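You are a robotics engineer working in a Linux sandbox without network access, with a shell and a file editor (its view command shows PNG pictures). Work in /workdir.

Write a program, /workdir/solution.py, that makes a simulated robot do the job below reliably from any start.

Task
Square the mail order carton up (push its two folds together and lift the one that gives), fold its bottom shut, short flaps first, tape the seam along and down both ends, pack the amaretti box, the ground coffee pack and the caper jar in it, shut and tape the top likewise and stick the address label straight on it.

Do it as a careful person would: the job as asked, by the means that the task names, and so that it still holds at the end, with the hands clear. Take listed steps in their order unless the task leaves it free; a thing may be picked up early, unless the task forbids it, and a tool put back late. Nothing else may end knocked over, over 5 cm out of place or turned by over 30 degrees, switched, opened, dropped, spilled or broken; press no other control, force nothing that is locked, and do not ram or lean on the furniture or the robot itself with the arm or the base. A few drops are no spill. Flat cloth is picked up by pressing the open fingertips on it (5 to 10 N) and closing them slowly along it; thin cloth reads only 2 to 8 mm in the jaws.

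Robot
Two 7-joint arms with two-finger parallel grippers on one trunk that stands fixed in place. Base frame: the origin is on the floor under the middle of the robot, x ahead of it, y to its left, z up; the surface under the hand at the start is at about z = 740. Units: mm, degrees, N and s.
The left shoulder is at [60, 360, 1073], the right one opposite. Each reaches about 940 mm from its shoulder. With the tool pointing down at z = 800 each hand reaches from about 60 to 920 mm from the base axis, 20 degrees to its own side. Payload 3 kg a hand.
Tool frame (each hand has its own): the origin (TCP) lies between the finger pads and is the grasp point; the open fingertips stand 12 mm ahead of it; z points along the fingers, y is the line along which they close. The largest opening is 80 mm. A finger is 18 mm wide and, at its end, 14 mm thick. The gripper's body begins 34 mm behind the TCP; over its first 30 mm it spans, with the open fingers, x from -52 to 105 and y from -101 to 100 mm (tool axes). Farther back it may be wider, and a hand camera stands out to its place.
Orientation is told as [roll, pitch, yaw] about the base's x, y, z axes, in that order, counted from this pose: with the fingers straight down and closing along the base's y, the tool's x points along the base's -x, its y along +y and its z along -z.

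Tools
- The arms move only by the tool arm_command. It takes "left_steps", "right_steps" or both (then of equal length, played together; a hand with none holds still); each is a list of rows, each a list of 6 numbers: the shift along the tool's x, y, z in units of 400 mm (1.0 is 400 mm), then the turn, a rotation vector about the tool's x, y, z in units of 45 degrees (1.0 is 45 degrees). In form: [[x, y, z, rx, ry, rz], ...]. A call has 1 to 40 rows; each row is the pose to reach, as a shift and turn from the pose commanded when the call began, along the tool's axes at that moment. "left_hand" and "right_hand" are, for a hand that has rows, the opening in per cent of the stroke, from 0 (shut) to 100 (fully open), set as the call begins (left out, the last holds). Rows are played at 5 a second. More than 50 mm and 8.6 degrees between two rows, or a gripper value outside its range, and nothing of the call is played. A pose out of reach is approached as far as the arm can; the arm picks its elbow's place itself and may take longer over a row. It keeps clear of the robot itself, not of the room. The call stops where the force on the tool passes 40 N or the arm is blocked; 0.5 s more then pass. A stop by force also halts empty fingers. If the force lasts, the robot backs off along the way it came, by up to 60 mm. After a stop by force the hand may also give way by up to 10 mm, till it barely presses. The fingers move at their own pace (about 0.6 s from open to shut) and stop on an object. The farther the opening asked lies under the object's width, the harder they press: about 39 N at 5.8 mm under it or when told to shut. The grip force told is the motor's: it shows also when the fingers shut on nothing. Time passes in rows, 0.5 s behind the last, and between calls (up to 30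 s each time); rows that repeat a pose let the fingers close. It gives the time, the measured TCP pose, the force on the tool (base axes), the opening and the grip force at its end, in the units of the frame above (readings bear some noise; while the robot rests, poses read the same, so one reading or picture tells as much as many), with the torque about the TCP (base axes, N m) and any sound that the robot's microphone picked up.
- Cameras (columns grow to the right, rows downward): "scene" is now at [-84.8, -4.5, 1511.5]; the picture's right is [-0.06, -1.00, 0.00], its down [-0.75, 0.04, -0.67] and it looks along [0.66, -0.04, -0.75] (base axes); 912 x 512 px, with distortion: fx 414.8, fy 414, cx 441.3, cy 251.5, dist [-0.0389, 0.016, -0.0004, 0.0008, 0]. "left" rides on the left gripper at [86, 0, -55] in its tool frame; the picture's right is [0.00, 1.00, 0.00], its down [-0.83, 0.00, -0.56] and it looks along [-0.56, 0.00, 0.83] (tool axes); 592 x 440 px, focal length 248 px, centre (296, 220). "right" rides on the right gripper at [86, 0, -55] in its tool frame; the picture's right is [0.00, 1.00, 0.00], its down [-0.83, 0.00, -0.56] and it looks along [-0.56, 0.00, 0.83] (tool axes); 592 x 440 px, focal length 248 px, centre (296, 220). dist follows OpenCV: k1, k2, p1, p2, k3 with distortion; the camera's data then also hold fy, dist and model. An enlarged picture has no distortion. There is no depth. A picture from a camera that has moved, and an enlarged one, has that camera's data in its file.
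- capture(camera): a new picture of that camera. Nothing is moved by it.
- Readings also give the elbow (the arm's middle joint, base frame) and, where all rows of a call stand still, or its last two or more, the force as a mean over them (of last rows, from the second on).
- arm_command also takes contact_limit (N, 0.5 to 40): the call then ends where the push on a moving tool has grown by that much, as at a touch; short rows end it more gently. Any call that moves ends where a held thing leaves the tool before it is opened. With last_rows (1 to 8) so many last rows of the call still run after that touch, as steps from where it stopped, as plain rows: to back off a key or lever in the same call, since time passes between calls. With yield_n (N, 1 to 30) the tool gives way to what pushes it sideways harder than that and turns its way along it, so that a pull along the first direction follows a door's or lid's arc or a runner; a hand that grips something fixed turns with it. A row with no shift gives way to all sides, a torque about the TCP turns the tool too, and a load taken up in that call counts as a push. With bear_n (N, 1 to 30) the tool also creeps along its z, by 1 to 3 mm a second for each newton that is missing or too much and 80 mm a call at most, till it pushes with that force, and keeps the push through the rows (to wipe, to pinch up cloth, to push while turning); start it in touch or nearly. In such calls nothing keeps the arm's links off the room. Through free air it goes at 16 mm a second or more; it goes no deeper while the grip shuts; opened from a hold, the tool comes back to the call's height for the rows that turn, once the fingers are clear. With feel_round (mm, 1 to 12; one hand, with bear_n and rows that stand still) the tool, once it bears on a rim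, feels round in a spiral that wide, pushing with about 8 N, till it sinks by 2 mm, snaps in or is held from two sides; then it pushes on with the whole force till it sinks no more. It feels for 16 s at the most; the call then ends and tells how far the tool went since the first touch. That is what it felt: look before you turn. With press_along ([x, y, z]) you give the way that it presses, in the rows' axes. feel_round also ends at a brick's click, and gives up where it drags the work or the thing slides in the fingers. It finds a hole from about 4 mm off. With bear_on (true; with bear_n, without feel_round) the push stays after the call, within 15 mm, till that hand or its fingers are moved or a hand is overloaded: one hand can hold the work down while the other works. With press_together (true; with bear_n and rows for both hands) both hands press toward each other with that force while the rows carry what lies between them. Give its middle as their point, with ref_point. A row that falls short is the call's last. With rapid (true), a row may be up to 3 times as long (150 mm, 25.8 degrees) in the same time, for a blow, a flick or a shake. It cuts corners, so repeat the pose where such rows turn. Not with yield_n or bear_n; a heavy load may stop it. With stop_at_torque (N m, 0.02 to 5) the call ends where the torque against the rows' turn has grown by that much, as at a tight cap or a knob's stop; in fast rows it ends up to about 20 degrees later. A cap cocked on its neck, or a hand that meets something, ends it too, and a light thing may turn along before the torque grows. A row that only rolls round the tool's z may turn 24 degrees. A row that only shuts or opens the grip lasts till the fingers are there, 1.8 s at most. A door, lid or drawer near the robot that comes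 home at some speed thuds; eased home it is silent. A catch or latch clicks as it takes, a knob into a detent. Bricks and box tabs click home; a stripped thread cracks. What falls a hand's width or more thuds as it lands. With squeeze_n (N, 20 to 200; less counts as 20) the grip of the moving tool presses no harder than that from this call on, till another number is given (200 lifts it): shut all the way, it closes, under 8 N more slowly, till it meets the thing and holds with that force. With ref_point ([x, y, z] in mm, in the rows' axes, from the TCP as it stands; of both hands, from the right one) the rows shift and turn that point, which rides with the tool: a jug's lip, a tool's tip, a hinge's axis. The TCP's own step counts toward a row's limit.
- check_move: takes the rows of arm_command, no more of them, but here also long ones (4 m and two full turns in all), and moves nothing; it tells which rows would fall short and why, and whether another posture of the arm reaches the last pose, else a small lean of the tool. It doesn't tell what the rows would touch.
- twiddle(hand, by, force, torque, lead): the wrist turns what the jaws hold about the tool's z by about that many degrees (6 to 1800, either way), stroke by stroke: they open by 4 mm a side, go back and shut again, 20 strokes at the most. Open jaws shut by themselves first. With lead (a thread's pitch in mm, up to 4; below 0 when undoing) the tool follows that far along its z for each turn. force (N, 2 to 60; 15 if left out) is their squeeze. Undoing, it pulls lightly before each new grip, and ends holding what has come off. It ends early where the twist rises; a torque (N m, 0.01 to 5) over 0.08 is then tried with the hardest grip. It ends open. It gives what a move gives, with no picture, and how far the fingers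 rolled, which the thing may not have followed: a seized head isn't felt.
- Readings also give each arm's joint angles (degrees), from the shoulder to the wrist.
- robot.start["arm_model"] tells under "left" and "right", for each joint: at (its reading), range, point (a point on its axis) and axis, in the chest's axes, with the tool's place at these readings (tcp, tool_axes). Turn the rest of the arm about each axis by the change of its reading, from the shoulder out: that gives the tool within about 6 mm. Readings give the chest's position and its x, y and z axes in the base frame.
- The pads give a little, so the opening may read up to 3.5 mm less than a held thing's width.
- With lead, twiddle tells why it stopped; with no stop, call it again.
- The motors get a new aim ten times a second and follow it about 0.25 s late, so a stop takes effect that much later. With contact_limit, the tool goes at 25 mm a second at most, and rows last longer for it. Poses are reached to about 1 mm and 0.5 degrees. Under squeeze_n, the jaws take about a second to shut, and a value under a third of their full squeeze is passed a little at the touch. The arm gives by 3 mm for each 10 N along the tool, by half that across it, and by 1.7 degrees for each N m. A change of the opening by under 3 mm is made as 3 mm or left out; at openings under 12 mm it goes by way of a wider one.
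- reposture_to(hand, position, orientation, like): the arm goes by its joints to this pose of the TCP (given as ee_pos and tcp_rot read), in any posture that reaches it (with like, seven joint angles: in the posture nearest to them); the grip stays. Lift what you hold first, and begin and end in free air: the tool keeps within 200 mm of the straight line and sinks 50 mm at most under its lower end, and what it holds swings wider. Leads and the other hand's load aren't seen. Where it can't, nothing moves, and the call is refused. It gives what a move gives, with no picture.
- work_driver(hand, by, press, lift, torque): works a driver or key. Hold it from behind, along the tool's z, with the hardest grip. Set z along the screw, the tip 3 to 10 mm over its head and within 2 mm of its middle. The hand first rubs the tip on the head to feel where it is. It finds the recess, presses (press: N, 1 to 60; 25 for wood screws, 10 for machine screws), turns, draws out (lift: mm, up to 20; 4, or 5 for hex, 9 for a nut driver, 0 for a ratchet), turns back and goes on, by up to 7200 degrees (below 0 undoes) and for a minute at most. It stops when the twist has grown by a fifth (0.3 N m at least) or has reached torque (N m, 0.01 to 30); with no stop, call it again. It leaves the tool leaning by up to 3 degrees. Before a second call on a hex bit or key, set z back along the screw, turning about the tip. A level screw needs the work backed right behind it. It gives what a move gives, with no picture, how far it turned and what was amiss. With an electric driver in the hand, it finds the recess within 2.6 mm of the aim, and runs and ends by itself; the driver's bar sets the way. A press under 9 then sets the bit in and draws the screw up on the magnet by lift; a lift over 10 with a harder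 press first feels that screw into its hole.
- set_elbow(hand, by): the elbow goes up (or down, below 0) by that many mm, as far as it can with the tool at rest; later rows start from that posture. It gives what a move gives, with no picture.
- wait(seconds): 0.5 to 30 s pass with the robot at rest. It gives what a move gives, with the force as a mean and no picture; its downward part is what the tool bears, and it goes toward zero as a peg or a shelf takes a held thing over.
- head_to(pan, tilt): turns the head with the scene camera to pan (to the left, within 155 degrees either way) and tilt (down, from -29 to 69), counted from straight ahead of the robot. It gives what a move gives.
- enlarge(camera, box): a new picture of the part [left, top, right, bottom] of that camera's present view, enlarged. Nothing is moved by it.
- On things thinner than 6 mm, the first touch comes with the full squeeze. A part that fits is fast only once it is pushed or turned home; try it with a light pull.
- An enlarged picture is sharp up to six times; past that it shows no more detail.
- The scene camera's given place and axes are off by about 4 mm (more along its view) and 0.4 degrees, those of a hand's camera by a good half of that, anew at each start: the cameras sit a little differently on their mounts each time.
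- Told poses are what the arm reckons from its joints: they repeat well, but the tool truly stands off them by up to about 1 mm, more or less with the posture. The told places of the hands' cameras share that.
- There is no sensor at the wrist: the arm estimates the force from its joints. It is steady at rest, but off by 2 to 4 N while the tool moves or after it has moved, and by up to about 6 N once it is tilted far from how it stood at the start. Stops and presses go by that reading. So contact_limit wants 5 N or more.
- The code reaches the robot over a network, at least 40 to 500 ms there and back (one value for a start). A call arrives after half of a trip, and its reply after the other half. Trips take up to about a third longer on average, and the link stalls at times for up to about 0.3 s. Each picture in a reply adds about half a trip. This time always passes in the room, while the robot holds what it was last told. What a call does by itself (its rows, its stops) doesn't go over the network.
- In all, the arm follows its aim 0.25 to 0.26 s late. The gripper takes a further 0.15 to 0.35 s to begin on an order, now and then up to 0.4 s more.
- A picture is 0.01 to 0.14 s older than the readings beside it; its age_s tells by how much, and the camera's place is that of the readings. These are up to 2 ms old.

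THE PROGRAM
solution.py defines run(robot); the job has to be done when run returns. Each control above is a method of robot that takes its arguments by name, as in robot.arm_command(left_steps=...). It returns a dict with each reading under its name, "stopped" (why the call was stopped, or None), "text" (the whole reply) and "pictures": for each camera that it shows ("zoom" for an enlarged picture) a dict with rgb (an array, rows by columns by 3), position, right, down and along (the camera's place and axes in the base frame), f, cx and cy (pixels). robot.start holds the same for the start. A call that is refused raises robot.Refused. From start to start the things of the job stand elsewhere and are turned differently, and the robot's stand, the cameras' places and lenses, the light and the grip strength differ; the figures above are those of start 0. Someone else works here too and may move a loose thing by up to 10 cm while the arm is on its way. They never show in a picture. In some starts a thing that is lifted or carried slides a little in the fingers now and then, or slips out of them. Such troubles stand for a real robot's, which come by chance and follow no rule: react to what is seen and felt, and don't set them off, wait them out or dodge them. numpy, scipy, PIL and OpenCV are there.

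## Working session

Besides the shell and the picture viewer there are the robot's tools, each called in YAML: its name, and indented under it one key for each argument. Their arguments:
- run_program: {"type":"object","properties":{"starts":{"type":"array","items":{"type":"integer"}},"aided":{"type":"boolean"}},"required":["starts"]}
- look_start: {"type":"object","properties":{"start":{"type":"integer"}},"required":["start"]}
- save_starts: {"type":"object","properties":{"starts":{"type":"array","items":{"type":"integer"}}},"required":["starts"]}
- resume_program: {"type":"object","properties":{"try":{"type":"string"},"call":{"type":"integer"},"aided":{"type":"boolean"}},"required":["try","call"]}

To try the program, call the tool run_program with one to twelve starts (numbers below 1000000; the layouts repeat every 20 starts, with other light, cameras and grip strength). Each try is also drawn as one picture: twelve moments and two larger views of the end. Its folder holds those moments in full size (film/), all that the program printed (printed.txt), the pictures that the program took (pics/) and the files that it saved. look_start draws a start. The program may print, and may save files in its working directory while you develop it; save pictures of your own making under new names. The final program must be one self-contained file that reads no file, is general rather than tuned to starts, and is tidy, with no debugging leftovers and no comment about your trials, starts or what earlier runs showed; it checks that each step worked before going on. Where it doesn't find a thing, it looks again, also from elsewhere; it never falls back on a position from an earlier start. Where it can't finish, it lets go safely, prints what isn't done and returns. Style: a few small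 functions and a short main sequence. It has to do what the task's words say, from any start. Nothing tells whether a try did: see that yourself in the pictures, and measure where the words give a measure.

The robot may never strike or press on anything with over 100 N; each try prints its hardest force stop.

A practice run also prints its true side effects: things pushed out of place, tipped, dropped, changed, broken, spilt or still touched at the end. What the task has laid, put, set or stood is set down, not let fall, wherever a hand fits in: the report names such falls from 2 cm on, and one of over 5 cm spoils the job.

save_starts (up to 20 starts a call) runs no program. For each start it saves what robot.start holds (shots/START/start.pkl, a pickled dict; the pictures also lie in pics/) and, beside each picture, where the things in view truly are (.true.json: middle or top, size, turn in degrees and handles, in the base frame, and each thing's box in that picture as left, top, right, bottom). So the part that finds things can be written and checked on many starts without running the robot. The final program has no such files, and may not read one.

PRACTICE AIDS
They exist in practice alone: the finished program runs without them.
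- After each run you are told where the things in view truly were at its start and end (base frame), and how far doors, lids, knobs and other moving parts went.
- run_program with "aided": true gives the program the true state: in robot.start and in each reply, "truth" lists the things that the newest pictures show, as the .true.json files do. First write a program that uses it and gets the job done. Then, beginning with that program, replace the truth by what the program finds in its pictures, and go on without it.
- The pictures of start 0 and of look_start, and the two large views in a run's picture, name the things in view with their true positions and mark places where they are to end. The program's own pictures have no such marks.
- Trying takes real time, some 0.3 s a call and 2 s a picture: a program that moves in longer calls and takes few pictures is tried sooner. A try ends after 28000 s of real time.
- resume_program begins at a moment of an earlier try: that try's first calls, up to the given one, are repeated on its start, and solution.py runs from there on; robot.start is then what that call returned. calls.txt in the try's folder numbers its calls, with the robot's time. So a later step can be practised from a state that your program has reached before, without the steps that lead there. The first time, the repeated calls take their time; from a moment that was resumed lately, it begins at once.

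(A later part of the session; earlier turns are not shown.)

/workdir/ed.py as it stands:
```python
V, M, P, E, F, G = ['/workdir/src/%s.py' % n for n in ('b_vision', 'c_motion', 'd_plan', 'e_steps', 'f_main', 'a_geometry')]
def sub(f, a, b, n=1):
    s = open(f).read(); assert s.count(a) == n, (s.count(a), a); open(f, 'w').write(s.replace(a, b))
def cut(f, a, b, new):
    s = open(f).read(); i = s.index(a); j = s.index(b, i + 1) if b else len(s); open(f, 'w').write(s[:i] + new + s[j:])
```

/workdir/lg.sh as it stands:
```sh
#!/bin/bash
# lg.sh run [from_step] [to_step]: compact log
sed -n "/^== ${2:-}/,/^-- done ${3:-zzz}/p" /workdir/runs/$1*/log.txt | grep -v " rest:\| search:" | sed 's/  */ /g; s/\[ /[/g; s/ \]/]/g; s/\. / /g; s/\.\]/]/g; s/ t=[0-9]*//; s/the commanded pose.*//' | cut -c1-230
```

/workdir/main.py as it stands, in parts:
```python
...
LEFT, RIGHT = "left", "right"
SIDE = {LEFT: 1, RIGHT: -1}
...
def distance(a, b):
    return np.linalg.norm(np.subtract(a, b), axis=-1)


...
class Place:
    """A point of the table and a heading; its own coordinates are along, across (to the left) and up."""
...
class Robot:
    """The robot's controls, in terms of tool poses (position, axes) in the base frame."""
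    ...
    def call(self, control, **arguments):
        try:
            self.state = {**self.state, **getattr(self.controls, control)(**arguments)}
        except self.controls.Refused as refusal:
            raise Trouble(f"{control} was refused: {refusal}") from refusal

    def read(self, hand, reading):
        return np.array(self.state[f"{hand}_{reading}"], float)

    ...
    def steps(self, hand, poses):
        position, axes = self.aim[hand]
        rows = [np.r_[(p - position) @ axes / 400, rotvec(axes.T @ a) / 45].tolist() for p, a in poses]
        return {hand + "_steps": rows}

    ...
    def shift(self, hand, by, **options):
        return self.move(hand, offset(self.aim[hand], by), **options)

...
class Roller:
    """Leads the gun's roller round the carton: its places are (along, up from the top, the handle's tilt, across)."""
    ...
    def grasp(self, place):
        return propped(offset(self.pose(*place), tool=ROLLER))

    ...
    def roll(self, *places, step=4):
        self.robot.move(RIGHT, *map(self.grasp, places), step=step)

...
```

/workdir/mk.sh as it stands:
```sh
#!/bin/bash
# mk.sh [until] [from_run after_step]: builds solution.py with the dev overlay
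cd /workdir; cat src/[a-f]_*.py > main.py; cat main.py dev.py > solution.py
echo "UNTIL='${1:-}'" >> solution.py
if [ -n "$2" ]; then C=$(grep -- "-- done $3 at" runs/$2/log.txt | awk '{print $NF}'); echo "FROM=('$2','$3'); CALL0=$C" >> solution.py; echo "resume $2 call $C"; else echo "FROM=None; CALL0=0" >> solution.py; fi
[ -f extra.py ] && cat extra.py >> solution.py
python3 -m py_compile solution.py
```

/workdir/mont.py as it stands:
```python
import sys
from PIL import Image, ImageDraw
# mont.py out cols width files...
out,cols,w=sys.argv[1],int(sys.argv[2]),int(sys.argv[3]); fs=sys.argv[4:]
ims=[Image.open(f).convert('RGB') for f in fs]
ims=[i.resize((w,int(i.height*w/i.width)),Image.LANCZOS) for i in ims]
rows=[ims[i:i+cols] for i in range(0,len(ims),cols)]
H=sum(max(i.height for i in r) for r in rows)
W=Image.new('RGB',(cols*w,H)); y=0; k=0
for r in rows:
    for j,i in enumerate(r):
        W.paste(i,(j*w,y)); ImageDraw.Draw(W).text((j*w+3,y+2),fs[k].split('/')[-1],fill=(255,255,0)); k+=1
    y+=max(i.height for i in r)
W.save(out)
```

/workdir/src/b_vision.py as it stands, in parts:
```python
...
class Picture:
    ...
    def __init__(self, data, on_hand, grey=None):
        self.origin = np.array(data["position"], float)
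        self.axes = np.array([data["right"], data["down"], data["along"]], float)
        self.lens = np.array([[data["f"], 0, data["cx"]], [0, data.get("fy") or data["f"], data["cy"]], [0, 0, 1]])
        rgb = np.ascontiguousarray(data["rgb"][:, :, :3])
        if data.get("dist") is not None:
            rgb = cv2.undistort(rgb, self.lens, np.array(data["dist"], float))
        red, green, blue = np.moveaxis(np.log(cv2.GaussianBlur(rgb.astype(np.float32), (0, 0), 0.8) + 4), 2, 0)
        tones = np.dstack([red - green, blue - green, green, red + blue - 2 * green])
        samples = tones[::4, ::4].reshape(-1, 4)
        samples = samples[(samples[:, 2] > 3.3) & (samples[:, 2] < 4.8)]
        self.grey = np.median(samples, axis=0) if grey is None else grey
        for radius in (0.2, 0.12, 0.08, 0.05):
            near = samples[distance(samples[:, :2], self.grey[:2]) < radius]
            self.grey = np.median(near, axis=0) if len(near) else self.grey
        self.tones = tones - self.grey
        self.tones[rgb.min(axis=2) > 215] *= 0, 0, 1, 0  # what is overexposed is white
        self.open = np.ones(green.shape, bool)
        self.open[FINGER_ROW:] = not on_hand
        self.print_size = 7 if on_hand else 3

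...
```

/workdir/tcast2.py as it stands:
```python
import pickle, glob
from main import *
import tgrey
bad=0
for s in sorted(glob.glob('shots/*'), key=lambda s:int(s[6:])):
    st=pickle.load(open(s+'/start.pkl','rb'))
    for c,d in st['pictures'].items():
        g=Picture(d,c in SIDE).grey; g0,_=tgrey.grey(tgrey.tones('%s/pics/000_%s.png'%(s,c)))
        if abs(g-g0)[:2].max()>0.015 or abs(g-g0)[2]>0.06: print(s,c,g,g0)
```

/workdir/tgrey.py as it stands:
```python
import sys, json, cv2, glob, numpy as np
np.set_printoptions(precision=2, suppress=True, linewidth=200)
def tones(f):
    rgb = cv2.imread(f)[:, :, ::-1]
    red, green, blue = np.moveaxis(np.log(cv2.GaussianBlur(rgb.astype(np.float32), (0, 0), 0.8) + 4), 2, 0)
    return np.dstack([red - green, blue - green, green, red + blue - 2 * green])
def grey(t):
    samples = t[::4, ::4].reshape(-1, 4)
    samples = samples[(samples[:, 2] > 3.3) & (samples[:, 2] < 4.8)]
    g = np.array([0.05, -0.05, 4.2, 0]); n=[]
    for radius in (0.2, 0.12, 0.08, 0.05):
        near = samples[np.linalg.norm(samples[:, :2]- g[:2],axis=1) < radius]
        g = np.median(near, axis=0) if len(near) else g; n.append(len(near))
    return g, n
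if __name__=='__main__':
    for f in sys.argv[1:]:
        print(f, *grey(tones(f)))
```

```bash
cd /workdir; grep -n "TROUBLE\|^==\|spot" runs/095_start117/log.txt | cut -c1-200; ./lg.sh 095_start117 lift_to_taping_place fold_short_bottom_flaps | cut -c1-215 | head -70
```

```text
11:== make_room
56:   spot Place(x=520, y=-205, yaw=15) taping Place(x=545, y=-195, yaw=24)
58:== open_carton
79:== stand_carton_up
97:== square_carton
115:== lift_to_taping_place
132:== fold_short_bottom_flaps
138:!! TROUBLE <run_path>.OutOfReach: a pose is out of reach
159:== fold_long_bottom_flaps
173:== tape_bottom
277:!! TROUBLE <run_path>.OutOfReach: a pose is out of reach
309:!! TROUBLE <run_path>.Trouble: the arm was stopped: stopped in row 7 (right hand): the held thing left the tool; the commanded pose is now the measured one
353:!! TROUBLE <run_path>.Trouble: the arm was stopped: stopped in row 7 (right hand): the held thing left the tool; the commanded pose is now the measured one
398:!! TROUBLE <run_path>.Trouble: the arm was stopped: stopped in row 4 (right hand): the held thing left the tool; the commanded pose is now the measured one
== lift_to_taping_place
[92] picture right bbf=0 bw=92 fbf=0 ftf=1 lbf=0 ltf=-1 lw=87 rbf=0 rtf=0 rw=87 C[528.5 -203 871] yaw 82.6 
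 saw carton (531.5 -202.5 82.3) [87.9 -2.4 0.1] match 0.95
[94] lift_to_taping_place:968 l p[456.6 -190.6 1031.6] r[0 0 -98] F[1.3 -1.7 0] T[11 9 8] o30.4 g0 e1323 
[95] lift_to_taping_place:969 l p[457 -190.8 985.7] r[0 0 -98] F[0.8 -1.8 0.8] T[8 0 5] o30.4 g0 e1314 
[96] lift_to_taping_place:970 l p[457.1 -190.8 986.1] r[0 0 -98] F[0.7 -2 0.4] T[10 -2 8] o3.4 g23 e1313 
[97] lift_to_taping_place:971 l p[526.6 -120.6 1004.6] r[0 0 -156] F[1 -0.7 -2.2] T[9 7 -4] o3.4 g23 e1322 
[98] lift_to_taping_place:972 l p[527.1 -120.4 988.7] r[0 0 -156] F[0.8 -0.1 0.3] T[1 8 3] o3.4 g23 e1318 
[99] lift_to_taping_place:973 l p[527 -120.5 988.7] r[0 0 -156] F[0.9 -0.5 0.1] T[3 -4 4] o30.4 g0 e1318 
[100] lift_to_taping_place:974 l p[526.7 -120.5 1047.9] r[0 0 -156] F[0.8 -1.6 1] T[19 12 -14] o30.4 g0 e1330 
[103] picture right bbf=0 btf=0 bw=102 fbf=0 ftf=1 lbf=0 lw=78 rbf=0 rtf=0 rw=78 C[542 -192.5 871] yaw 24.0 
 saw carton (544.0 -190.5 24.0) [78.5 -1.8 -1.4] match 0.91
-- done lift_to_taping_place at call 103
== fold_short_bottom_flaps
[105] picture right bbf=0 btf=0 bw=102 fbf=0 ftf=1 lbf=0 lw=78 rbf=0 rtf=0 rw=78 C[542 -192.5 871] yaw 24.0 
 saw carton (544.0 -191.0 24.1) [78.2 -2.1 -1.5] match 0.91
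[106] stroke_short_flaps:995 l p[622.1 11.9 1066.3] r[0 -18 -66] F[1.6 -1.8 -1.1] T[12 -12 -6] o80.1 g0 e1362 | r p[466.5 -393.9 1064.8] r[0 -18 114] F[-1.2 0.1 0] T[40 7 -22] o79.8 g0 e1390 
[107] stroke_short_flaps:996 l p[708.9 -109.2 979.3] r[0 -18 -66] F[1.7 -1.2 1.4] T[4 2 -8] o79.8 g0 e1239 | r p[381.2 -271.9 991.5] r[-4 -18 115] F[-9.3 -0.9 34.1] T[87 -172 9] o78.5 g0 e1377 
!! TROUBLE <run_path>.OutOfReach: a pose is out of reach
[108] picture scene bbf=0 btf=0 bw=97 fbf=0 lbf=4 ltf=-1 lw=83 rbf=0 rtf=0 rw=83 C[535 -155.5 871] yaw 5.4 
[109] let_go:506 l p[709.7 -111.7 977.6] r[0 -18 -66] F[2.4 -0.3 0.6] T[-1 20 4] o79.8 g0 e1236 
[110] let_go:507 l p[703.3 -98 1034.7] r[0 -18 -66] F[0.1 -2 0] T[26 -17 -13] o80.1 g0 e1264 
[111] let_go:506 r p[381.1 -271.6 991.3] r[-4 -18 116] F[-8.4 -0.8 33.5] T[88 -163 11] o78.8 g0 e1377 
[112] let_go:507 r p[386 -284.6 1034.8] r[0 -18 114] F[-1.1 1.4 -0.2] T[-8 6 -8] o79.8 g0 e1373 
[116] picture right bbf=0 btf=0 bw=96 fbf=0 lbf=1 lw=83 rbf=0 rtf=0 rw=83 C[535.5 -155 871] yaw 5.6 
 saw carton (538.0 -152.5 6.1) [81.2 -3.6 -1.8] match 0.88
[117] stroke_short_flaps:995 l p[675.5 17.1 1066.2] r[0 -18 -84] F[0.8 -1.2 -0.5] T[19 -8 -12] o80.1 g0 e1332 | r p[401.4 -321.1 1063.9] r[0 -18 96] F[-0.2 0 -0.2] T[26 7 -7] o79.8 g0 e1369 
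[118] stroke_short_flaps:996 l p[721 -127.2 978.4] r[0 -18 -84] F[1 -1.3 -0.4] T[4 0 -11] o80.1 g0 e1196 | r p[355.4 -179.5 975.4] r[0 -18 96] F[-1.1 0.7 -0.5] T[9 18 -14] o79.8 g0 e1386 
[119] stroke_short_flaps:998 l p[680.1 -133.3 898.3] r[0 -18 -84] F[-3 -1.9 -1.4] T[-1 -7 -11] o80.1 g0 e1211 | r p[395.2 -175.4 896.9] r[0 -18 96] F[3.4 0.6 1.2] T[17 -1 -12] o80.1 g0 e1398 
[120] stroke_short_flaps:999 l p[656.9 -131.9 964.4] r[0 -18 -84] F[1.1 -1 -1.7] T[8 11 -23] o80.1 g0 e1258 | r p[421.7 -172.1 963.9] r[0 -18 96] F[-0.9 0.9 0.1] T[3 7 -49] o79.8 g0 e1399 
[121] stroke_short_flaps:1000 l p[665.7 17.4 1065.5] r[0 -18 -84] F[1.5 -2.8 1.1] T[34 2 -9] o80.1 g0 e1338 | r p[411.1 -320.3 1063.8] r[0 -18 96] F[-0.8 0.5 -0.3] T[12 4 -10] o79.8 g0 e1373 
[124] picture right bbf=-1 btf=0 bw=92 fbf=-1 ftf=0 lbf=100 lw=87 rbf=100 rtf=0 rw=87 C[538.5 -152.5 871] yaw 8.0 
 saw carton (540.5 -152.0 7.9) [87 101.9 -2.4] match 0.95
-- done fold_short_bottom_flaps at call 124
```

```bash
cd /workdir; grep -n "TROUBLE\|spot" runs/095_start108/log.txt | cut -c1-200; ./lg.sh 095_start108 fold_short_bottom_flaps fold_short_bottom_flaps | cut -c1-215 | head -24; echo; for r in runs/095*; do ./lg.sh $(basename $r) fold_short_bottom_flaps fold_short_bottom_flaps | grep -o "bw=[0-9]*\|C\[.*" | tr '\n' ' '; echo $r; done; python3 mont.py v/m.png 2 592 shots/562/pics/000_right.png shots/550/pics/000_left.png
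```

```text
42:   spot Place(x=620, y=-105, yaw=15) taping Place(x=620, y=-200, yaw=16)
123:!! TROUBLE <run_path>.OutOfReach: a pose is out of reach
== fold_short_bottom_flaps
[92] picture right bbf=-5 btf=0 bw=101 fbf=0 ftf=1 lbf=0 lw=78 rbf=0 rtf=1 rw=78 C[616 -199 871] yaw 19.9 
 saw carton (616.5 -201.8 20.3) [78.8 -1.3 -2.8] match 0.93
[93] stroke_short_flaps:995 l p[418.8 -111.8 1063.8] r[0 -18 -70] F[-0.8 -0.5 -0.1] T[-12 1 10] o80.2 g0 e1388 | r p[813.7 -293.1 1064.4] r[0 -18 110] F[-0.8 -0.5 1.4] T[13 -16 8] o79.8 g0 e1194 
[94] stroke_short_flaps:996 l p[438.2 -251.6 995] r[0 -18 -70] F[0 1.2 -0.1] T[-20 -3 25] o80.2 g0 e1303 | r p[790.9 -145.3 997.5] r[0 -18 110] F[-1.2 -2 2.4] T[16 -17 -7] o79.8 g0 e1225 
!! TROUBLE <run_path>.OutOfReach: a pose is out of reach
[95] picture scene bbf=-5 bw=101 fbf=0 ftf=1 lbf=0 ltf=-1 lw=78 rbf=0 rtf=1 rw=78 C[616 -199 871] yaw 19.9 
[96] let_go:506 l p[438.2 -251.6 995.8] r[0 -18 -70] F[0.1 0.3 -1.8] T[-25 -7 14] o80.2 g0 e1303 
[97] let_go:507 l p[436.6 -247.2 1015.9] r[0 -18 -70] F[-0.1 0.8 -2.4] T[-28 -6 7] o80.2 g0 e1271 
[98] let_go:506 r p[790.6 -145 997.2] r[0 -18 110] F[-1.5 -2 1.6] T[20 -15 -6] o79.8 g0 e1225 
[99] let_go:507 r p[795.5 -158.1 1055.1] r[0 -18 110] F[-1.1 -1.3 0.7] T[30 -13 -5] o79.8 g0 e1219 
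[101] rest-REPOSTURE:499 l p[449.4 419.8 1100.4] r[0 0 0] F[1 -1.1 -0.3] T[6 6 4] o80.2 g0 e1389 [1 -29 -9 143 -5 66 -4] 
[104] picture right bbf=-5 btf=0 bw=102 fbf=0 lbf=0 lw=78 rbf=1 rtf=1 rw=78 C[655.5 -156.5 871] yaw -0.8 
 saw carton (654.8 -158.2 -1.0) [78.8 0.6 -1.5] match 0.94
[105] stroke_short_flaps:995 l p[502.9 -1.9 1063.9] r[0 -18 -91] F[-0.2 1.1 0.6] T[-17 -1 25] o80.2 g0 e1388 | r p[805.6 -313.4 1064.9] r[0 -18 89] F[-1.2 -1.4 2.2] T[23 -8 6] o79.8 g0 e1265 
[106] stroke_short_flaps:996 l p[469.8 -147.9 975.8] r[0 -18 -91] F[0.8 -1.4 -0.2] T[26 14 14] o80.2 g0 e1346 | r p[837.7 -166.2 977.9] r[0 -18 89] F[-2 -0.7 2] T[18 -27 0] o79.8 g0 e1183 
[107] stroke_short_flaps:998 l p[510.7 -147.8 897.8] r[0 -18 -91] F[6.6 -1.7 -2.3] T[11 21 3] o80.2 g0 e1307 | r p[797.8 -164.7 897.9] r[0 -18 89] F[-5.7 -0.7 2.6] T[15 -6 -9] o80.2 g0 e1220 
[108] stroke_short_flaps:999 l p[536.1 -149.7 964.1] r[0 -18 -91] F[0.8 1.1 -1.4] T[-23 14 0] o80.2 g0 e1318 | r p[772.3 -166.1 963.9] r[0 -18 89] F[-0.6 -1.1 2.1] T[9 -11 7] o79.8 g0 e1269 
[109] stroke_short_flaps:1000 l p[513.3 -1.6 1064.3] r[0 -18 -91] F[0.1 -0.7 -1] T[-2 -16 17] o80.2 g0 e1387 | r p[795.9 -314.5 1063.7] r[0 -18 89] F[-0.4 -1.1 1.5] T[30 -8 9] o79.8 g0 e1277 
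[112] picture right bbf=-8 btf=0 bw=92 fbf=-1 ftf=0 lbf=100 lw=87 rbf=100 rtf=1 rw=87 C[652.5 -156 871] yaw -4.6 
 saw carton (651.5 -159.8 -4.3) [88.2 101.5 -5.1] match 0.96
-- done fold_short_bottom_flaps at call 112

bw=98 C[561 -201.5 871] yaw 24.0  bw=92 C[559.5 -202 871] yaw 26.0  runs/095_start101
bw=99 C[574 -181 871] yaw 24.3  bw=92 C[574 -180 871] yaw 26.6  runs/095_start107
bw=101 C[616 -199 871] yaw 19.9  bw=101 C[616 -199 871] yaw 19.9  bw=102 C[655.5 -156.5 871] yaw -0.8  bw=92 C[652.5 -156 871] yaw -4.6  runs/095_start108
bw=98 C[620 -196 871] yaw 19.9  bw=92 C[620 -197.5 871] yaw 14.8  runs/095_start111
bw=99 C[553.5 -166.5 871] yaw 23.9  bw=92 C[554 -166.5 871] yaw 25.7  runs/095_start112
runs/095_start113
bw=99 C[552.5 -166.5 871] yaw 23.9  bw=92 C[555.5 -163.5 871] yaw 25.8  runs/095_start114
bw=101 C[567 -190 871] yaw 23.8  bw=92 C[566.5 -190 871] yaw 26.0  runs/095_start115
bw=99 C[555 -168 871] yaw 24.3  bw=92 C[555.5 -166.5 871] yaw 26.2  runs/095_start116
bw=102 C[542 -192.5 871] yaw 24.0  bw=97 C[535 -155.5 871] yaw 5.4  bw=96 C[535.5 -155 871] yaw 5.6  bw=92 C[538.5 -152.5 871] yaw 8.0  runs/095_start117
bw=99 C[570 -186 871] yaw 23.8  bw=92 C[569.5 -186.5 871] yaw 25.8  runs/095_start118
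bw=98 C[571 -187.5 871] yaw 24.0  bw=92 C[573.5 -186.5 871] yaw 26.2  runs/095_start119
```

View /workdir/v/m.png

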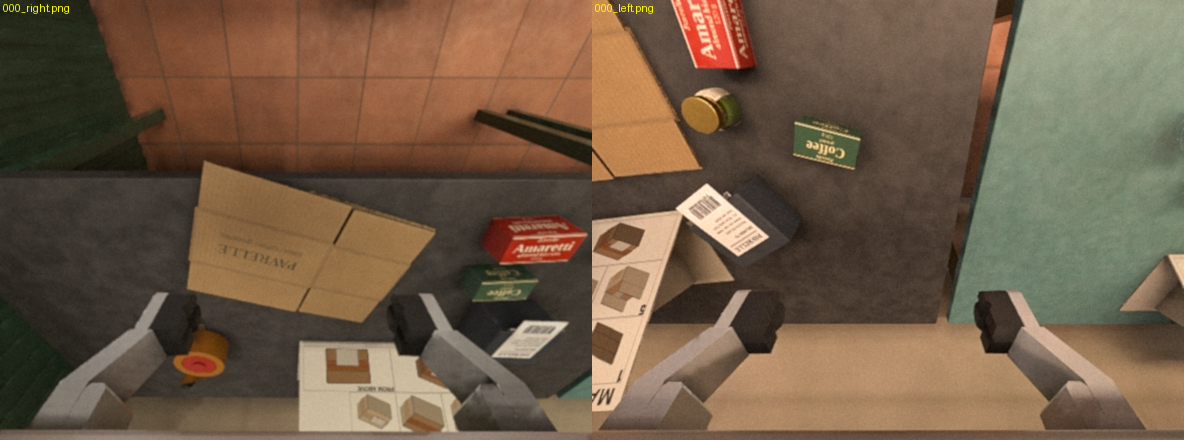

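```bash
cd /workdir; python3 - <<'E'
from ed import *
sub(V, '''        self.grey = np.median(samples, axis=0) if grey is None else grey
        for radius in (0.2, 0.12, 0.08, 0.05):
            near = samples[distance(samples[:, :2], self.grey[:2]) < radius]
            self.grey = np.median(near, axis=0) if len(near) else self.grey
        self.tones = tones - self.grey
''', '''        if grey is None:  # take the commonest tone
            some = samples[::25]
            grey = some[(distance(some[:, None, :2], some[:, :2]) < 0.12).sum(axis=1).argmax()]
        for radius in (0.2, 0.12, 0.08, 0.05):
            near = samples[distance(samples[:, :2], grey[:2]) < radius]
            grey = np.median(near, axis=0) if len(near) else grey
        self.grey, self.tones = grey, tones - grey
''')
E
./mk.sh; python3 tcast2.py; grep -n "TROUBLE\|spot" runs/095_start119/log.txt | cut -c1-250; ./lg.sh 095_start119 tape_bottom zzz | grep -v "push " | cut -c1-200 | head -60
```

```text
42:   spot Place(x=550, y=-170, yaw=15) taping Place(x=570, y=-190, yaw=20)
173:!! TROUBLE <run_path>.Trouble: the arm was stopped: stopped in row 8 (left hand): the arm was blocked (hand on something outside); the commanded pose is now the measured one
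197:!! TROUBLE <run_path>.Trouble: the long flaps did not go down
220:!! TROUBLE <run_path>.Trouble: the long flaps did not go down
243:!! TROUBLE <run_path>.Trouble: the long flaps did not go down
== tape_bottom
[113] picture right bbf=41 btf=2 bw=92 fbf=42 ftf=1 lbf=100 lw=87 rbf=101 rtf=1 rw=87 C[574 -187.5 871] yaw 26.8 
 saw carton (573.2 -186.8 27.4) [87.6 102.1 42.2] match 0.96
[115] hold_long_flaps:1221 l p[510.6 -219.3 1012.6] r[0 0 27] F[0.4 -0.2 -1.5] T[11 16 16] o79.9 g0 e1240 
[116] hold_long_flaps:1222 l p[510.8 -218.7 983.9] r[0 0 27] F[1.5 1.2 0.4] T[-13 18 10] o79.9 g0 e1231 
[117] hold_long_flaps:1225 l p[510.8 -218.8 980.5] r[0 0 27] F[1.1 0.9 2.3] T[-7 17 8] o63.9 g1 e1232 
[118] hold_long_flaps:1225 l p[511 -219.4 974.2] r[0 0 27] F[0.1 0 4.6] T[2 4 9] o51.0 g0 e1229 
[119] hold_long_flaps:1225 l p[511.3 -219.4 965.8] r[0 0 27] F[0.2 0.6 5.4] T[-8 -2 14] o41.8 g0 e1227 
[120] hold_long_flaps:1225 l p[510.9 -218.8 952] r[0 0 27] F[-0.9 -0.1 8.9] T[-3 -7 13] o35.4 g0 e1222 
[121] hold_long_flaps:1225 l p[511 -218.9 939.6] r[0 0 27] F[1.1 -0.6 10] T[10 -2 13] o31.6 g0 e1217 
[122] hold_long_flaps:1226 r p[678 -323.9 1118.1] r[0 0 118] F[-1.7 -0.2 2.2] T[-11 -17 -4] o79.9 g0 e1368 
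[123] picture right bbf=90 btf=0 bw=92 fbf=90 ftf=1 lbf=96 ltf=-1 lw=87 rbf=96 I[576.0, -185.0, 921.0] -153.0 
 held at (570.2 -185.8 27.6) match 0.93
[125] picture right bbf=90 btf=1 bw=92 fbf=90 ftf=1 lbf=96 ltf=-1 lw=87 rbf=96 rtf=1 I[576.0, -185.0, 921.0] -153.0 
 shows red 1.00 (10)
 saw tape gun (720.6 -607.6 26.1) match 0.54
[126] grasp_gun:1105 r p[692.6 -638.9 830.3] r[0 -18 26] F[-1.7 0.4 0.5] T[-14 -9 -9] o57.8 g0 e1262 
[127] grasp_gun:1106 r p[692.7 -638.9 770] r[0 -18 26] F[-0.5 -1.3 0.4] T[19 4 3] o57.8 g0 e1228 
[128] grasp_gun:1107 r p[692 -638.7 770] r[0 -18 26] F[-4.7 1.4 4.4] T[-22 -2 -3] o22.1 g40 e1229 
[129] picture right bbf=90 btf=0 bw=92 fbf=90 ftf=1 lbf=96 ltf=-1 lw=87 rbf=96 I[576.0, -185.0, 921.0] -153.0 
 shows red 1.00 (10)
[130] using_gun:1206 r p[691.6 -639.2 839.1] r[0 -18 26] F[-1.3 0.5 -3.8] T[-21 13 0] o22.1 g41 e1269 
[131] run_tape:1278 r p[727.7 -107.4 1136.6] r[2 72 -61] F[-1.6 -0.5 -5.1] T[-28 11 -37] o22.1 g40 e1225 
[132] using_gun:1211 r p[728.6 -200.1 1210.9] r[1 72 -61] F[-0.5 -1.5 -4.1] T[-27 14 -38] o22.1 g41 e1204 
!! TROUBLE <run_path>.Trouble: the arm was stopped: stopped in row 8 (left hand): the arm was blocked (hand on something outside); 
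[133] picture scene bbf=85 btf=1 bw=92 fbf=85 ftf=1 lbf=89 ltf=-1 lw=87 rbf=91 rtf=1 rw=87 C[574.5 -186.5 871] yaw 27.4 gun[743.0, -189.0, 1173.0] y4 t90 h[727.0, -197.0, 1266.0]
[134] let_go:506 l p[512.5 -218.8 947.8] r[0 0 27] F[-0.8 0.3 4] T[3 -6 -1] o44.5 g0 e1219 
[135] let_go:507 l p[511.8 -217.7 1003.3] r[0 0 27] F[0.3 -1 -1.2] T[21 13 -7] o44.5 g0 e1257 
[136] let_go:506 r p[728.3 -198 1210.8] r[1 72 -61] F[-1.2 -0.1 0.7] T[-31 6 -29] o34.0 g0 e1205 
[137] let_go:507 r p[732.6 -210.4 1220.9] r[1 72 -62] F[-1.5 -0.1 -0.7] T[-16 -2 -46] o34.0 g0 e1166 
[139] rest-REPOSTURE:499 l p[450 420.2 1099.7] r[0 0 0] F[1.3 -0.5 0.5] T[7 12 2] o44.5 g0 e1389 [2 -29 -9 143 -5 66 -5] 
[141] rest-REPOSTURE:499 r p[449.8 -560 1099.4] r[0 0 0] F[-1.2 -0.1 2.4] T[-5 -5 15] o34.0 g0 e1392 [3 -23 -28 136 -11 65 -18] 
[143] picture right bbf=53 bw=92 fbf=53 lbf=89 lw=87 rbf=91 rtf=1 rw=87 C[507.5 -61 871] yaw 82.6 
 saw carton (507.5 -58.8 83.0) [87.6 94.8 53] match 0.94
[145] hold_long_flaps:1221 l p[500.6 -128.5 1012.7] r[0 0 83] F[0.2 -1.3 -0.7] T[16 6 12] o79.6 g0 e1321 
[146] hold_long_flaps:1222 l p[501 -127.8 982.7] r[0 0 83] F[0.4 -1.5 0.3] T[13 -1 19] o79.6 g0 e1314 
[147] hold_long_flaps:1225 l p[500.6 -128.4 979.5] r[0 0 83] F[1.8 -0.9 0.7] T[5 9 17] o63.6 g0 e1312 
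[148] hold_long_flaps:1225 l p[501 -128.9 972.9] r[0 0 83] F[-0.1 -0.5 3.3] T[5 -5 22] o50.7 g0 e1311 
[149] hold_long_flaps:1225 l p[501.1 -128.7 963.8] r[0 0 83] F[0.9 -0.9 3.8] T[2 4 18] o41.8 g0 e1307 
[150] hold_long_flaps:1225 l p[501.4 -128.5 954.8] r[0 0 83] F[-0.3 0.7 6.7] T[-2 -5 22] o35.4 g0 e1305 
[151] hold_long_flaps:1225 l p[501.1 -128.7 942.1] r[0 0 83] F[1.6 0.4 8.4] T[4 6 23] o32.0 g0 e1301 
[152] hold_long_flaps:1226 r p[681.4 -50.5 1115.7] r[0 0 173] F[-2.2 1.6 0.8] T[-13 -21 3] o34.0 g0 e1317 
[153] picture right bbf=89 btf=0 bw=92 fbf=89 ftf=1 lbf=89 lw=87 rbf=91 rtf=1 rw=87 C[510.5 -61 871] yaw 83.1 
 held at (469.5 -50.8 83.0) match 0.81
!! TROUBLE <run_path>.Trouble: the long flaps did not go down
[154] picture scene bbf=89 btf=0 bw=92 fbf=89 ftf=1 lbf=89 lw=87 rbf=91 rtf=1 rw=87 C[510.5 -61 871] yaw 83.1 
[155] let_go:506 l p[501.9 -128.8 944.3] r[0 0 83] F[1 0.1 6.8] T[5 10 19] o43.9 g0 e1300 
[156] let_go:507 l p[500.5 -128.8 998.2] r[0 0 83] F[1.4 0.3 -2.3] T[-13 21 10] o44.5 g0 e1319 
[157] let_go:506 r p[681.5 -50.5 1115.7] r[0 0 173] F[-2.1 1.5 0.7] T[-12 -18 2] o45.9 g0 e1317 
[158] let_go:507 r p[681.3 -50.8 1175.5] r[0 0 173] F[-1.5 -0.2 1.1] T[1 -24 -4] o45.9 g0 e1313 
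[160] rest-REPOSTURE:499 l p[449.8 420 1099.8] r[0 0 0] F[1.7 -0.9 0.7] T[14 26 8] o44.5 g0 e1389 [2 -29 -10 143 -5 66 -4] 
[163] picture right bbf=53 bw=92 fbf=53 ftf=1 lbf=89 ltf=-1 lw=87 rbf=91 rtf=1 rw=87 C[509.5 -61 871] yaw 83.1 
 saw carton (509.5 -59.8 83.0) [88 90 52.4] match 0.98
[165] hold_long_flaps:1221 l p[500.2 -130 1012.2] r[0 0 83] F[-0.1 -0.5 -0.3] T[8 11 7] o79.9 g0 e1320 
[166] hold_long_flaps:1222 l p[500.2 -129.9 983.4] r[0 0 83] F[0.1 -0.7 -0.2] T[1 12 17] o79.9 g0 e1313 
[167] hold_long_flaps:1225 l p[500.3 -129.5 979.5] r[0 0 83] F[-1.1 -1.3 0.9] T[11 -1 18] o63.9 g0 e1312 
[168] hold_long_flaps:1225 l p[500.6 -129.7 972.7] r[0 0 83] F[0.1 0 3.2] T[-4 11 19] o51.0 g0 e1310 
[169] hold_long_flaps:1225 l p[500.5 -129.5 963.4] r[0 0 83] F[1 -0.1 3.6] T[-12 9 14] o42.2 g0 e1307 
[170] hold_long_flaps:1225 l p[500.4 -129.8 954.4] r[0 0 83] F[1.1 0.4 6.9] T[-5 13 18] o35.7 g0 e1305 
[171] hold_long_flaps:1225 l p[500.7 -130.1 941.8] r[0 0 83] F[-1.3 -0.1 6.1] T[-1 -5 16] o32.3 g0 e1301 
```

View /workdir/runs/095_start119/p133_scene.png

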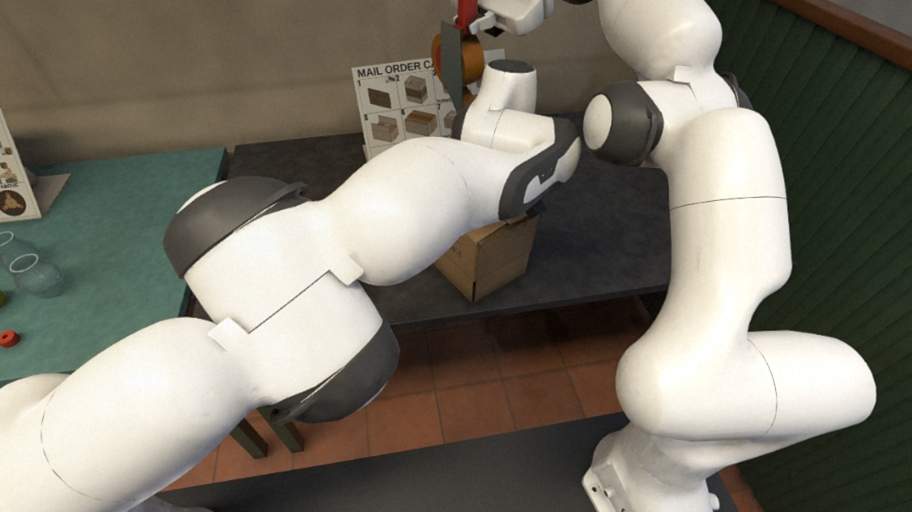

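```bash
cd /workdir; grep "^\[13[12]\]" runs/095_start119/log.txt | cut -c1-330; sed -n '131,132p' runs/095_start119/calls.txt | cut -c1-300; for r in runs/095*; do echo $r $(grep -o "taping Place.*" $r/log.txt); grep -h "run_tape:127[89]" $r/log.txt | sed 's/  */ /g' | cut -c1-150; done
```

```text
[131] run_tape:1278 t=320 r p[ 727.7 -107.4 1136.6] r[  2  72 -61] F[-1.6 -0.5 -5.1] T[-28  11 -37] o22.1 g40 e1225  
[132] using_gun:1211 t=322 r p[ 728.6 -200.1 1210.9] r[  1  72 -61] F[-0.5 -1.5 -4.1] T[-27  14 -38] o22.1 g41 e1204  
131 320.1 s arm_command
132 322.5 s arm_command
runs/095_start101 taping Place(x=560, y=-205, yaw=20)
[202] run_tape:1278 t=455 r p[ 711.2 -119.5 1134.3] r[ 1 72 -62] F[ 6.6 2.6 -3.4] T[-15 36 43] o22.0 g31 e1250 
[203] run_tape:1279 t=457 r p[ 710.7 -119. 1061.1] r[ 0 72 -63] F[ 4.8 3.4 -3.5] T[-4 28 42] o22.0 g31 e1236 
[426] run_tape:1278 t=937 r p[ 721.3 -151.8 1059.3] r[ 1 72 -71] F[ 4.6 -0.1 -3.9] T[-10 44 11] o22.0 g32 e1256 
[427] run_tape:1279 t=939 r p[ 721.4 -151.1 986.1] r[ 0 72 -72] F[ 5.2 3.2 -3.5] T[-18 28 35] o22.0 g32 e1230 
runs/095_start107 taping Place(x=575, y=-185, yaw=20)
[149] run_tape:1278 t=350 r p[ 727.2 -98. 1135.5] r[ 2 72 -61] F[-4.4 3.9 -2. ] T[-38 -53 -51] o22.0 g23 e1228 
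[150] run_tape:1279 t=352 r p[ 727.2 -98.3 1063.1] r[ 1 72 -62] F[-1.6 4.4 -1.6] T[-36 -45 -30] o22.0 g22 e1216 
[372] run_tape:1278 t=851 r p[ 733.1 -122.2 1059.6] r[ 0 72 -69] F[-2. 4.3 -2. ] T[-39 -47 -34] o22.0 g23 e1238 
[373] run_tape:1279 t=853 r p[ 732.5 -121.8 986.5] r[ 0 72 -70] F[-2.5 2.8 -2.7] T[-25 -37 -28] o22.0 g22 e1213 
runs/095_start108 taping Place(x=620, y=-200, yaw=16)
[142] run_tape:1278 t=320 r p[ 822.6 -174.9 1134.1] r[ 2 72 -93] F[ 0. -4.1 0. ] T[ 5 13 24] o22.0 g42 e1255 
[143] run_tape:1279 t=322 r p[ 822.6 -174.8 1061.3] r[ 0 72 -95] F[ 0. -3.4 -1.3] T[17 8 25] o22.0 g41 e1238 
[368] run_tape:1278 t=816 r p[ 788. -153. 1059.3] r[ 1 72 -75] F[-0.7 -2.9 -1.2] T[ 8 -9 4] o22.0 g42 e1195 
[369] run_tape:1279 t=818 r p[ 788.2 -153.2 987.2] r[ 0 72 -76] F[-0.1 -2.1 -1.2] T[20 1 7] o22.0 g41 e1168 
runs/095_start111 taping Place(x=620, y=-200, yaw=16)
[178] run_tape:1278 t=404 r p[ 788. -152.5 1134.6] r[ 1 72 -74] F[ 0.2 -0.1 -4.4] T[ 9 32 -15] o22.0 g36 e1191 
[179] run_tape:1279 t=406 r p[ 787.7 -152.3 1061.1] r[ 1 72 -74] F[-1.3 1. -2.7] T[ -8 29 -23] o22.0 g37 e1184 
[421] run_tape:1278 t=933 r p[ 787.3 -156.1 1059.9] r[ 1 72 -74] F[-2.3 -0.5 -2.5] T[-22 34 -28] o22.0 g37 e1192 
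[422] run_tape:1279 t=936 r p[ 786.9 -155.2 987.1] r[ 0 72 -75] F[-0.3 -0.5 -3.1] T[ -8 38 -21] o22.0 g37 e1167 
runs/095_start112 taping Place(x=555, y=-170, yaw=24)
[150] run_tape:1278 t=346 r p[ 608.4 -488.4 942.6] r[57 25 -7] F[ 0. -1. -2.2] T[ 13 -11 -21] o0.0 g17 e1289 
[192] run_tape:1278 t=443 r p[ 712.4 -91.8 1133.6] r[ 0 72 -64] F[ 0.2 -1.7 -7. ] T[ -7 19 -31] o22.1 g25 e1240 
[193] run_tape:1279 t=445 r p[ 710.9 -90.7 1061.1] r[ 0 72 -65] F[ 0.6 -0.2 -4.2] T[-22 7 -1] o22.1 g24 e1227 
[407] run_tape:1278 t=920 r p[ 709.8 -101.3 1059.8] r[ 2 72 -64] F[ 0.7 -1.3 -6.1] T[ -5 4 -20] o22.1 g25 e1251 
[408] run_tape:1279 t=922 r p[ 709.3 -100.9 986.7] r[ 0 72 -66] F[-1.4 -0.9 -4.4] T[-20 2 -30] o22.1 g25 e1226 
[506] run_tape:1278 t=1096 r p[ 708.7 -99.4 1061.8] r[ 1 72 -65] F[-0.8 -1. -5.7] T[-13 11 -32] o22.1 g24 e1252 
[507] run_tape:1279 t=1098 r p[707.9 -99.4 988.5] r[ 1 72 -65] F[ 0.3 -1.8 -3.2] T[-45 7 -6] o22.1 g24 e1226 
runs/095_start113
runs/095_start114 taping Place(x=555, y=-170, yaw=24)
[149] run_tape:1278 t=357 r p[ 710. -85.7 1134.6] r[ 1 72 -63] F[-1. -0.1 -2.4] T[-21 -6 -16] o21.9 g24 e1255 
[150] run_tape:1279 t=359 r p[ 709.4 -85.4 1062.4] r[ 0 72 -64] F[-0.4 0.7 -1.6] T[-27 -18 -9] o21.9 g23 e1240 
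[390] run_tape:1278 t=887 r p[ 707.7 -99.3 1059.7] r[ 1 72 -66] F[-0.3 -1.8 0.1] T[-44 -6 -15] o21.9 g23 e1255 
[391] run_tape:1279 t=889 r p[ 710. -101.1 987. ] r[ -1 72 -69] F[-0.7 -1.1 0.3] T[-39 -12 -16] o21.9 g23 e1230 
runs/095_start115 taping Place(x=570, y=-190, yaw=20)
[131] run_tape:1278 t=310 r p[ 641. -675.1 870.1] r[19 -9 -4] F[-0.5 0.4 -0.5] T[ -7 8 -26] o0.0 g18 e1279 
[162] run_tape:1278 t=380 r p[ 721.4 -112.3 1135. ] r[ 1 72 -63] F[-1. 0.2 -3.3] T[-23 20 -45] o22.0 g22 e1245 
[163] run_tape:1279 t=382 r p[ 721.5 -112.4 1061.9] r[ 0 72 -64] F[-0.7 0.4 -3.9] T[-34 14 -48] o22.0 g23 e1230 
[396] run_tape:1278 t=905 r p[ 642. -689.8 863.3] r[ 15 -12 -3] F[-1.2 1.4 -1.3] T[-14 -11 -34] o0.0 g17 e1276 
[427] run_tape:1278 t=975 r p[ 736. -129. 1059.2] r[ 1 72 -69] F[-1.7 1.5 -2.9] T[-42 21 -66] o22.0 g23 e1239 
[428] run_tape:1279 t=977 r p[ 736.7 -129.1 986.4] r[ 1 72 -69] F[-1.7 0.6 -3.2] T[-50 28 -57] o22.0 g22 e1211 
runs/095_start116 taping Place(x=555, y=-170, yaw=24)
[164] run_tape:1278 t=378 r p[ 709.4 -86.1 1135.6] r[ 2 72 -61] F[-0.2 -4.4 -1.9] T[-18 -44 -3] o22.0 g25 e1251 
[165] run_tape:1279 t=381 r p[ 709.2 -85.9 1062.1] r[ 1 72 -62] F[ 1.5 -3.4 -1.4] T[-13 -36 25] o22.0 g24 e1236 
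[402] run_tape:1278 t=897 r p[ 710.2 -98.6 1060.5] r[ 1 72 -65] F[-0.5 -3.7 -1.3] T[ -8 -31 1] o22.0 g24 e1248 
[403] run_tape:1279 t=899 r p[709.5 -98.3 987.5] r[ 0 72 -66] F[ 0.4 -3. -2.7] T[ 1 -21 12] o22.0 g24 e1224 
runs/095_start117 taping Place(x=545, y=-195, yaw=24)
[154] run_tape:1278 t=417 r p[ 710.3 -125.9 1134.7] r[ 1 72 -81] F[-4.6 1.1 -2.9] T[ -5 -5 -57] o22.1 g23 e1319 
[155] run_tape:1279 t=420 r p[ 709.7 -125.7 1061.4] r[ 0 72 -82] F[-3.3 1.9 -1.6] T[-15 -4 -52] o22.1 g22 e1301 
[289] run_tape:1278 t=702 r p[ 588.6 -591.6 863. ] r[ 17 -19 13] F[-1.5 -0.3 0.7] T[ 19 -12 -7] o0.0 g17 e1326 
runs/095_start118 taping Place(x=570, y=-190, yaw=20)
[149] run_tape:1278 t=336 r p[ 723. -106.1 1135.9] r[ 2 72 -61] F[-1.3 1.4 -4.2] T[-19 23 2] o22.0 g29 e1237 
[150] run_tape:1279 t=338 r p[ 722.8 -106.5 1062.1] r[ 1 72 -62] F[ 0.2 2. -5.7] T[-11 35 13] o22.0 g29 e1223 
[374] run_tape:1278 t=810 r p[ 737.2 -132.5 1060.3] r[ 2 72 -69] F[-1.7 2.1 -4.3] T[-16 2 -1] o22.0 g30 e1243 
[375] run_tape:1279 t=812 r p[ 737.8 -132.3 987.5] r[ 1 72 -71] F[-0.6 2.1 -4.3] T[-27 19 0] o22.0 g30 e1217 
runs/095_start119 taping Place(x=570, y=-190, yaw=20)
[131] run_tape:1278 t=320 r p[ 727.7 -107.4 1136.6] r[ 2 72 -61] F[-1.6 -0.5 -5.1] T[-28 11 -37] o22.1 g40 e1225 
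```

```bash
cd /workdir; cp main.py solution.py; cat >> solution.py <<'E'

def run(controls):
    controls.start['pictures'] = {}
    robot = Robot(controls)
    def show(t):
        print(t, [np.round(robot.read(h, k)).tolist() for h in SIDE for k in ('ee_pos', 'elbow', 'joint angles')])
    show('start')
    roller = Roller(robot, Place(573.2, -186.8, 27.4), 187)
    print(controls.check_move(**robot.steps(RIGHT, [roller.grasp((140, -48, 0))]))['text'][:600])
    try:
        roller.roll((140, -48, 0), step=12)
    except Trouble as t:
        print('trouble', t)
    show('down')
    for by in (40, -40, -40):
        try:
            robot.call('set_elbow', hand=RIGHT, by=by); show('elbow %d' % by); print(robot.state['text'].split('clock')[0])
        except Trouble as t: print(t)
E
```

```text
(no output)
```

resume_program:
  try: "095_start119"
  call: 131
  aided: true

```text
start 119: the program ran to its end; ended at 326 s after 5 calls; force stops 0; side effects: parcel back bottom is still touched; parcel front bottom is still touched; parcel gun is still touched; picture: runs/101_start119/film.png
truly, at the start (base frame, mm): mail order carton middle [571.0, -210.0, 742.0], turned -103.0 degrees; amaretti box middle [503.0, 119.0, 765.0], turned -88.0 degrees; mail order carton inside top [523.0, -200.0, 818.0], turned -103.0 degrees; ground coffee pack middle [558.0, -6.0, 762.0], turned -70.0 degrees; caper jar middle [537.0, 238.0, 770.0], turned 99.0 degrees; address label middle [733.0, -4.0, 815.0], turned -110.0 degrees; mail order carton back wall middle [538.0, -357.0, 751.0], turned to 178.0 degrees (shut 90.0, open 0.0); mail order carton back bottom flap middle [447.0, -336.0, 751.0], turned to 0.0 degrees (shut 90.0, open 0.0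); mail order carton back top flap middle [630.0, -377.0, 751.0], turned to 0.0 degrees (shut 90.0, open 0.0); mail order carton left wall middle [579.0, -176.0, 748.0], turned to 2.0 degrees (shut 90.0, open 0.0); mail order carton right bottom flap middle [443.0, -371.0, 744.0], turned to -0.0 degrees (shut 90.0, open 0.0); mail order carton front bottom flap middle [480.0, -190.0, 742.0], turned to 0.0 degrees (shut 90.0, open 0.0); mail order carton left bottom flap middle [491.0, -156.0, 748.0], turned to 0.0 degrees (shut 90.0, open 0.0); mail order carton front top flap middle [663.0, -231.0, 742.0], turned to 0.0 degrees (shut 90.0, open 0.0); mail order carton left top flap middle [667.0, -196.0, 748.0], turned to 0.0 degrees (shut 90.0, open 0.0); label feeder middle [758.0, -12.0, 777.0], turned -110.0 degrees
truly, at the end (base frame, mm): mail order carton middle [542.0, -116.0, 871.0], turned -153.0 degrees; amaretti box middle [503.0, 119.0, 765.0], turned -88.0 degrees; mail order carton inside top [577.0, -184.0, 921.0], turned -153.0 degrees; ground coffee pack middle [670.0, 160.0, 762.0], turned 0.0 degrees; caper jar middle [537.0, 238.0, 770.0], turned 99.0 degrees; address label middle [733.0, -4.0, 815.0], turned -110.0 degrees; mail order carton right bottom flap middle [509.0, -221.0, 922.0], turned to 91.3 degrees (shut 90.0, open 0.0); red tape gun middle [743.0, -99.0, 1098.0], turned 6.0 degrees; mail order carton back bottom flap middle [589.0, -221.0, 929.0], turned to 86.7 degrees (shut 90.0, open 0.0); mail order carton front bottom flap middle [559.0, -150.0, 929.0], turned to 86.7 degrees (shut 90.0, open 0.0); mail order carton right wall middle [475.0, -237.0, 871.0], turned to 87.4 degrees (shut 90.0, open 0.0); mail order carton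 back wall middle [607.0, -255.0, 871.0], turned to 92.6 degrees (shut 90.0, open 0.0); mail order carton left bottom flap middle [639.0, -150.0, 923.0], turned to 89.6 degrees (shut 90.0, open 0.0); mail order carton right top flap middle [475.0, -236.0, 782.0], turned to 1.2 degrees (shut 90.0, open 0.0); mail order carton back top flap middle [606.0, -255.0, 778.0], turned to 1.0 degrees (shut 90.0, open 0.0); mail order carton left wall middle [674.0, -134.0, 871.0], turned to 87.4 degrees (shut 90.0, open 0.0)
truly, parts that move: mail order carton back wall turns from 90 (shut) to 0 (open) degrees: 178 at the start, 45 to 178 on the way, 92.6 at the end; mail order carton back bottom flap turns from 90 (shut) to 0 (open) degrees: 0 at the start, -20 to 90.5 on the way, 86.7 at the end; mail order carton back top flap turns from 90 (shut) to 0 (open) degrees: 0 at the start, -1 to 2.6 on the way, 1 at the end; mail order carton left wall turns from 90 (shut) to 0 (open) degrees: 2 at the start, 2 to 135 on the way, 87.4 at the end; mail order carton right bottom flap turns from 90 (shut) to 0 (open) degrees: -0 at the start, -0 to 172 on the way, 91.3 at the end; mail order carton front bottom flap turns from 90 (shut) to 0 (open) degrees: 0 at the start, -2.1 to 90.5 on the way, 86.7 at the end; mail order carton left bottom flap turns from 90 (shut) to 0 (open) degrees: 0 at the start, -0.2 to 169 on the way, 89.6 at the end; mail order carton front top flap turns from 90 (shut) to 0 (open) degrees: 0 at the start, -0.1 to 2.6 on the way, 1.8 at the end
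start [[511.0, -218.0, 943.0], [143.0, 80.0, 1218.0], [-94.0, -54.0, 128.0, 75.0, 43.0, 71.0, 59.0], [728.0, -107.0, 1137.0], [349.0, -349.0, 1225.0], [-0.0, 48.0, 8.0, 55.0, 61.0, 105.0, 71.0]]
every row is in reach
trouble the arm was stopped: stopped in row 2 (left hand): the arm was blocked (forearm on the other arm); the commanded pose is now the measured one
down [[512.0, -216.0, 941.0], [143.0, 80.0, 1218.0], [-94.0, -54.0, 128.0, 76.0, 43.0, 71.0, 59.0], [728.0, -107.0, 1138.0], [350.0, -349.0, 1223.0], [-0.0, 48.0, 8.0, 54.0, 61.0, 106.0, 72.0]]
elbow 40 [[512.0, -216.0, 941.0], [143.0, 80.0, 1218.0], [-94.0, -54.0, 128.0, 76.0, 43.0, 71.0, 59.0], [728.0, -107.0, 1138.0], [350.0, -349.0, 1223.0], [-0.0, 48.0, 8.0, 54.0, 61.0, 106.0, 72.0]]

elbow -40 [[512.0, -217.0, 944.0], [143.0, 80.0, 1219.0], [-94.0, -54.0, 127.0, 75.0, 43.0, 71.0, 59.0], [728.0, -108.0, 1136.0], [361.0, -420.0, 1184.0], [-26.0, 63.0, 66.0, 57.0, 17.0, 92.0, 85.0]]

elbow -40 [[512.0, -217.0, 944.0], [143.0, 80.0, 1219.0], [-94.0, -54.0, 127.0, 75.0, 43.0, 71.0, 59.0], [728.0, -108.0, 1136.0], [368.0, -436.0, 1150.0], [-29.0, 74.0, 84.0, 58.0, -1.0, 90.0, 93.0]]
```

```bash
cd /workdir; cp main.py solution.py; cat >> solution.py <<'E'

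def run(controls):
    controls.start['pictures'] = {}
    robot = Robot(controls)
    def show(t):
        print(t, *[np.round(robot.read(h, k)).astype(int).tolist() for h in SIDE for k in ('ee_pos', 'elbow', 'joint angles')])
    show('start')
    roller = Roller(robot, Place(573.2, -186.8, 27.4), 187)
    for by in (80, 80):
        robot.call('set_elbow', hand=LEFT, by=by); show('left elbow %d' % by)
    try:
        roller.roll((140, -48, 0), step=12)
    except Trouble as t:
        print('trouble', t)
    show('down'); robot.controls.capture(camera='scene')
    roller.roll((140, 25, 0), step=12)
    robot.call('set_elbow', hand=RIGHT, by=-40); show('right elbow')
    for p in ((140, -48, 0), (140, 25, 0), (103, 30, 10), (70, 30, 10)):
        roller.roll(p, step=4); show(p)
    robot.shift(LEFT, 30 * Z, step=5)
    robot.shift(LEFT, roller.box.axes @ (0, 170, 60), step=25, grip=80)
    for p in ((-80, 30, 12), (-160, 30, 11), (-160, -10, 50), (-160, -49, 62)):
        roller.roll(p, step=5); show(p)
E
```

```text
(no output)
```

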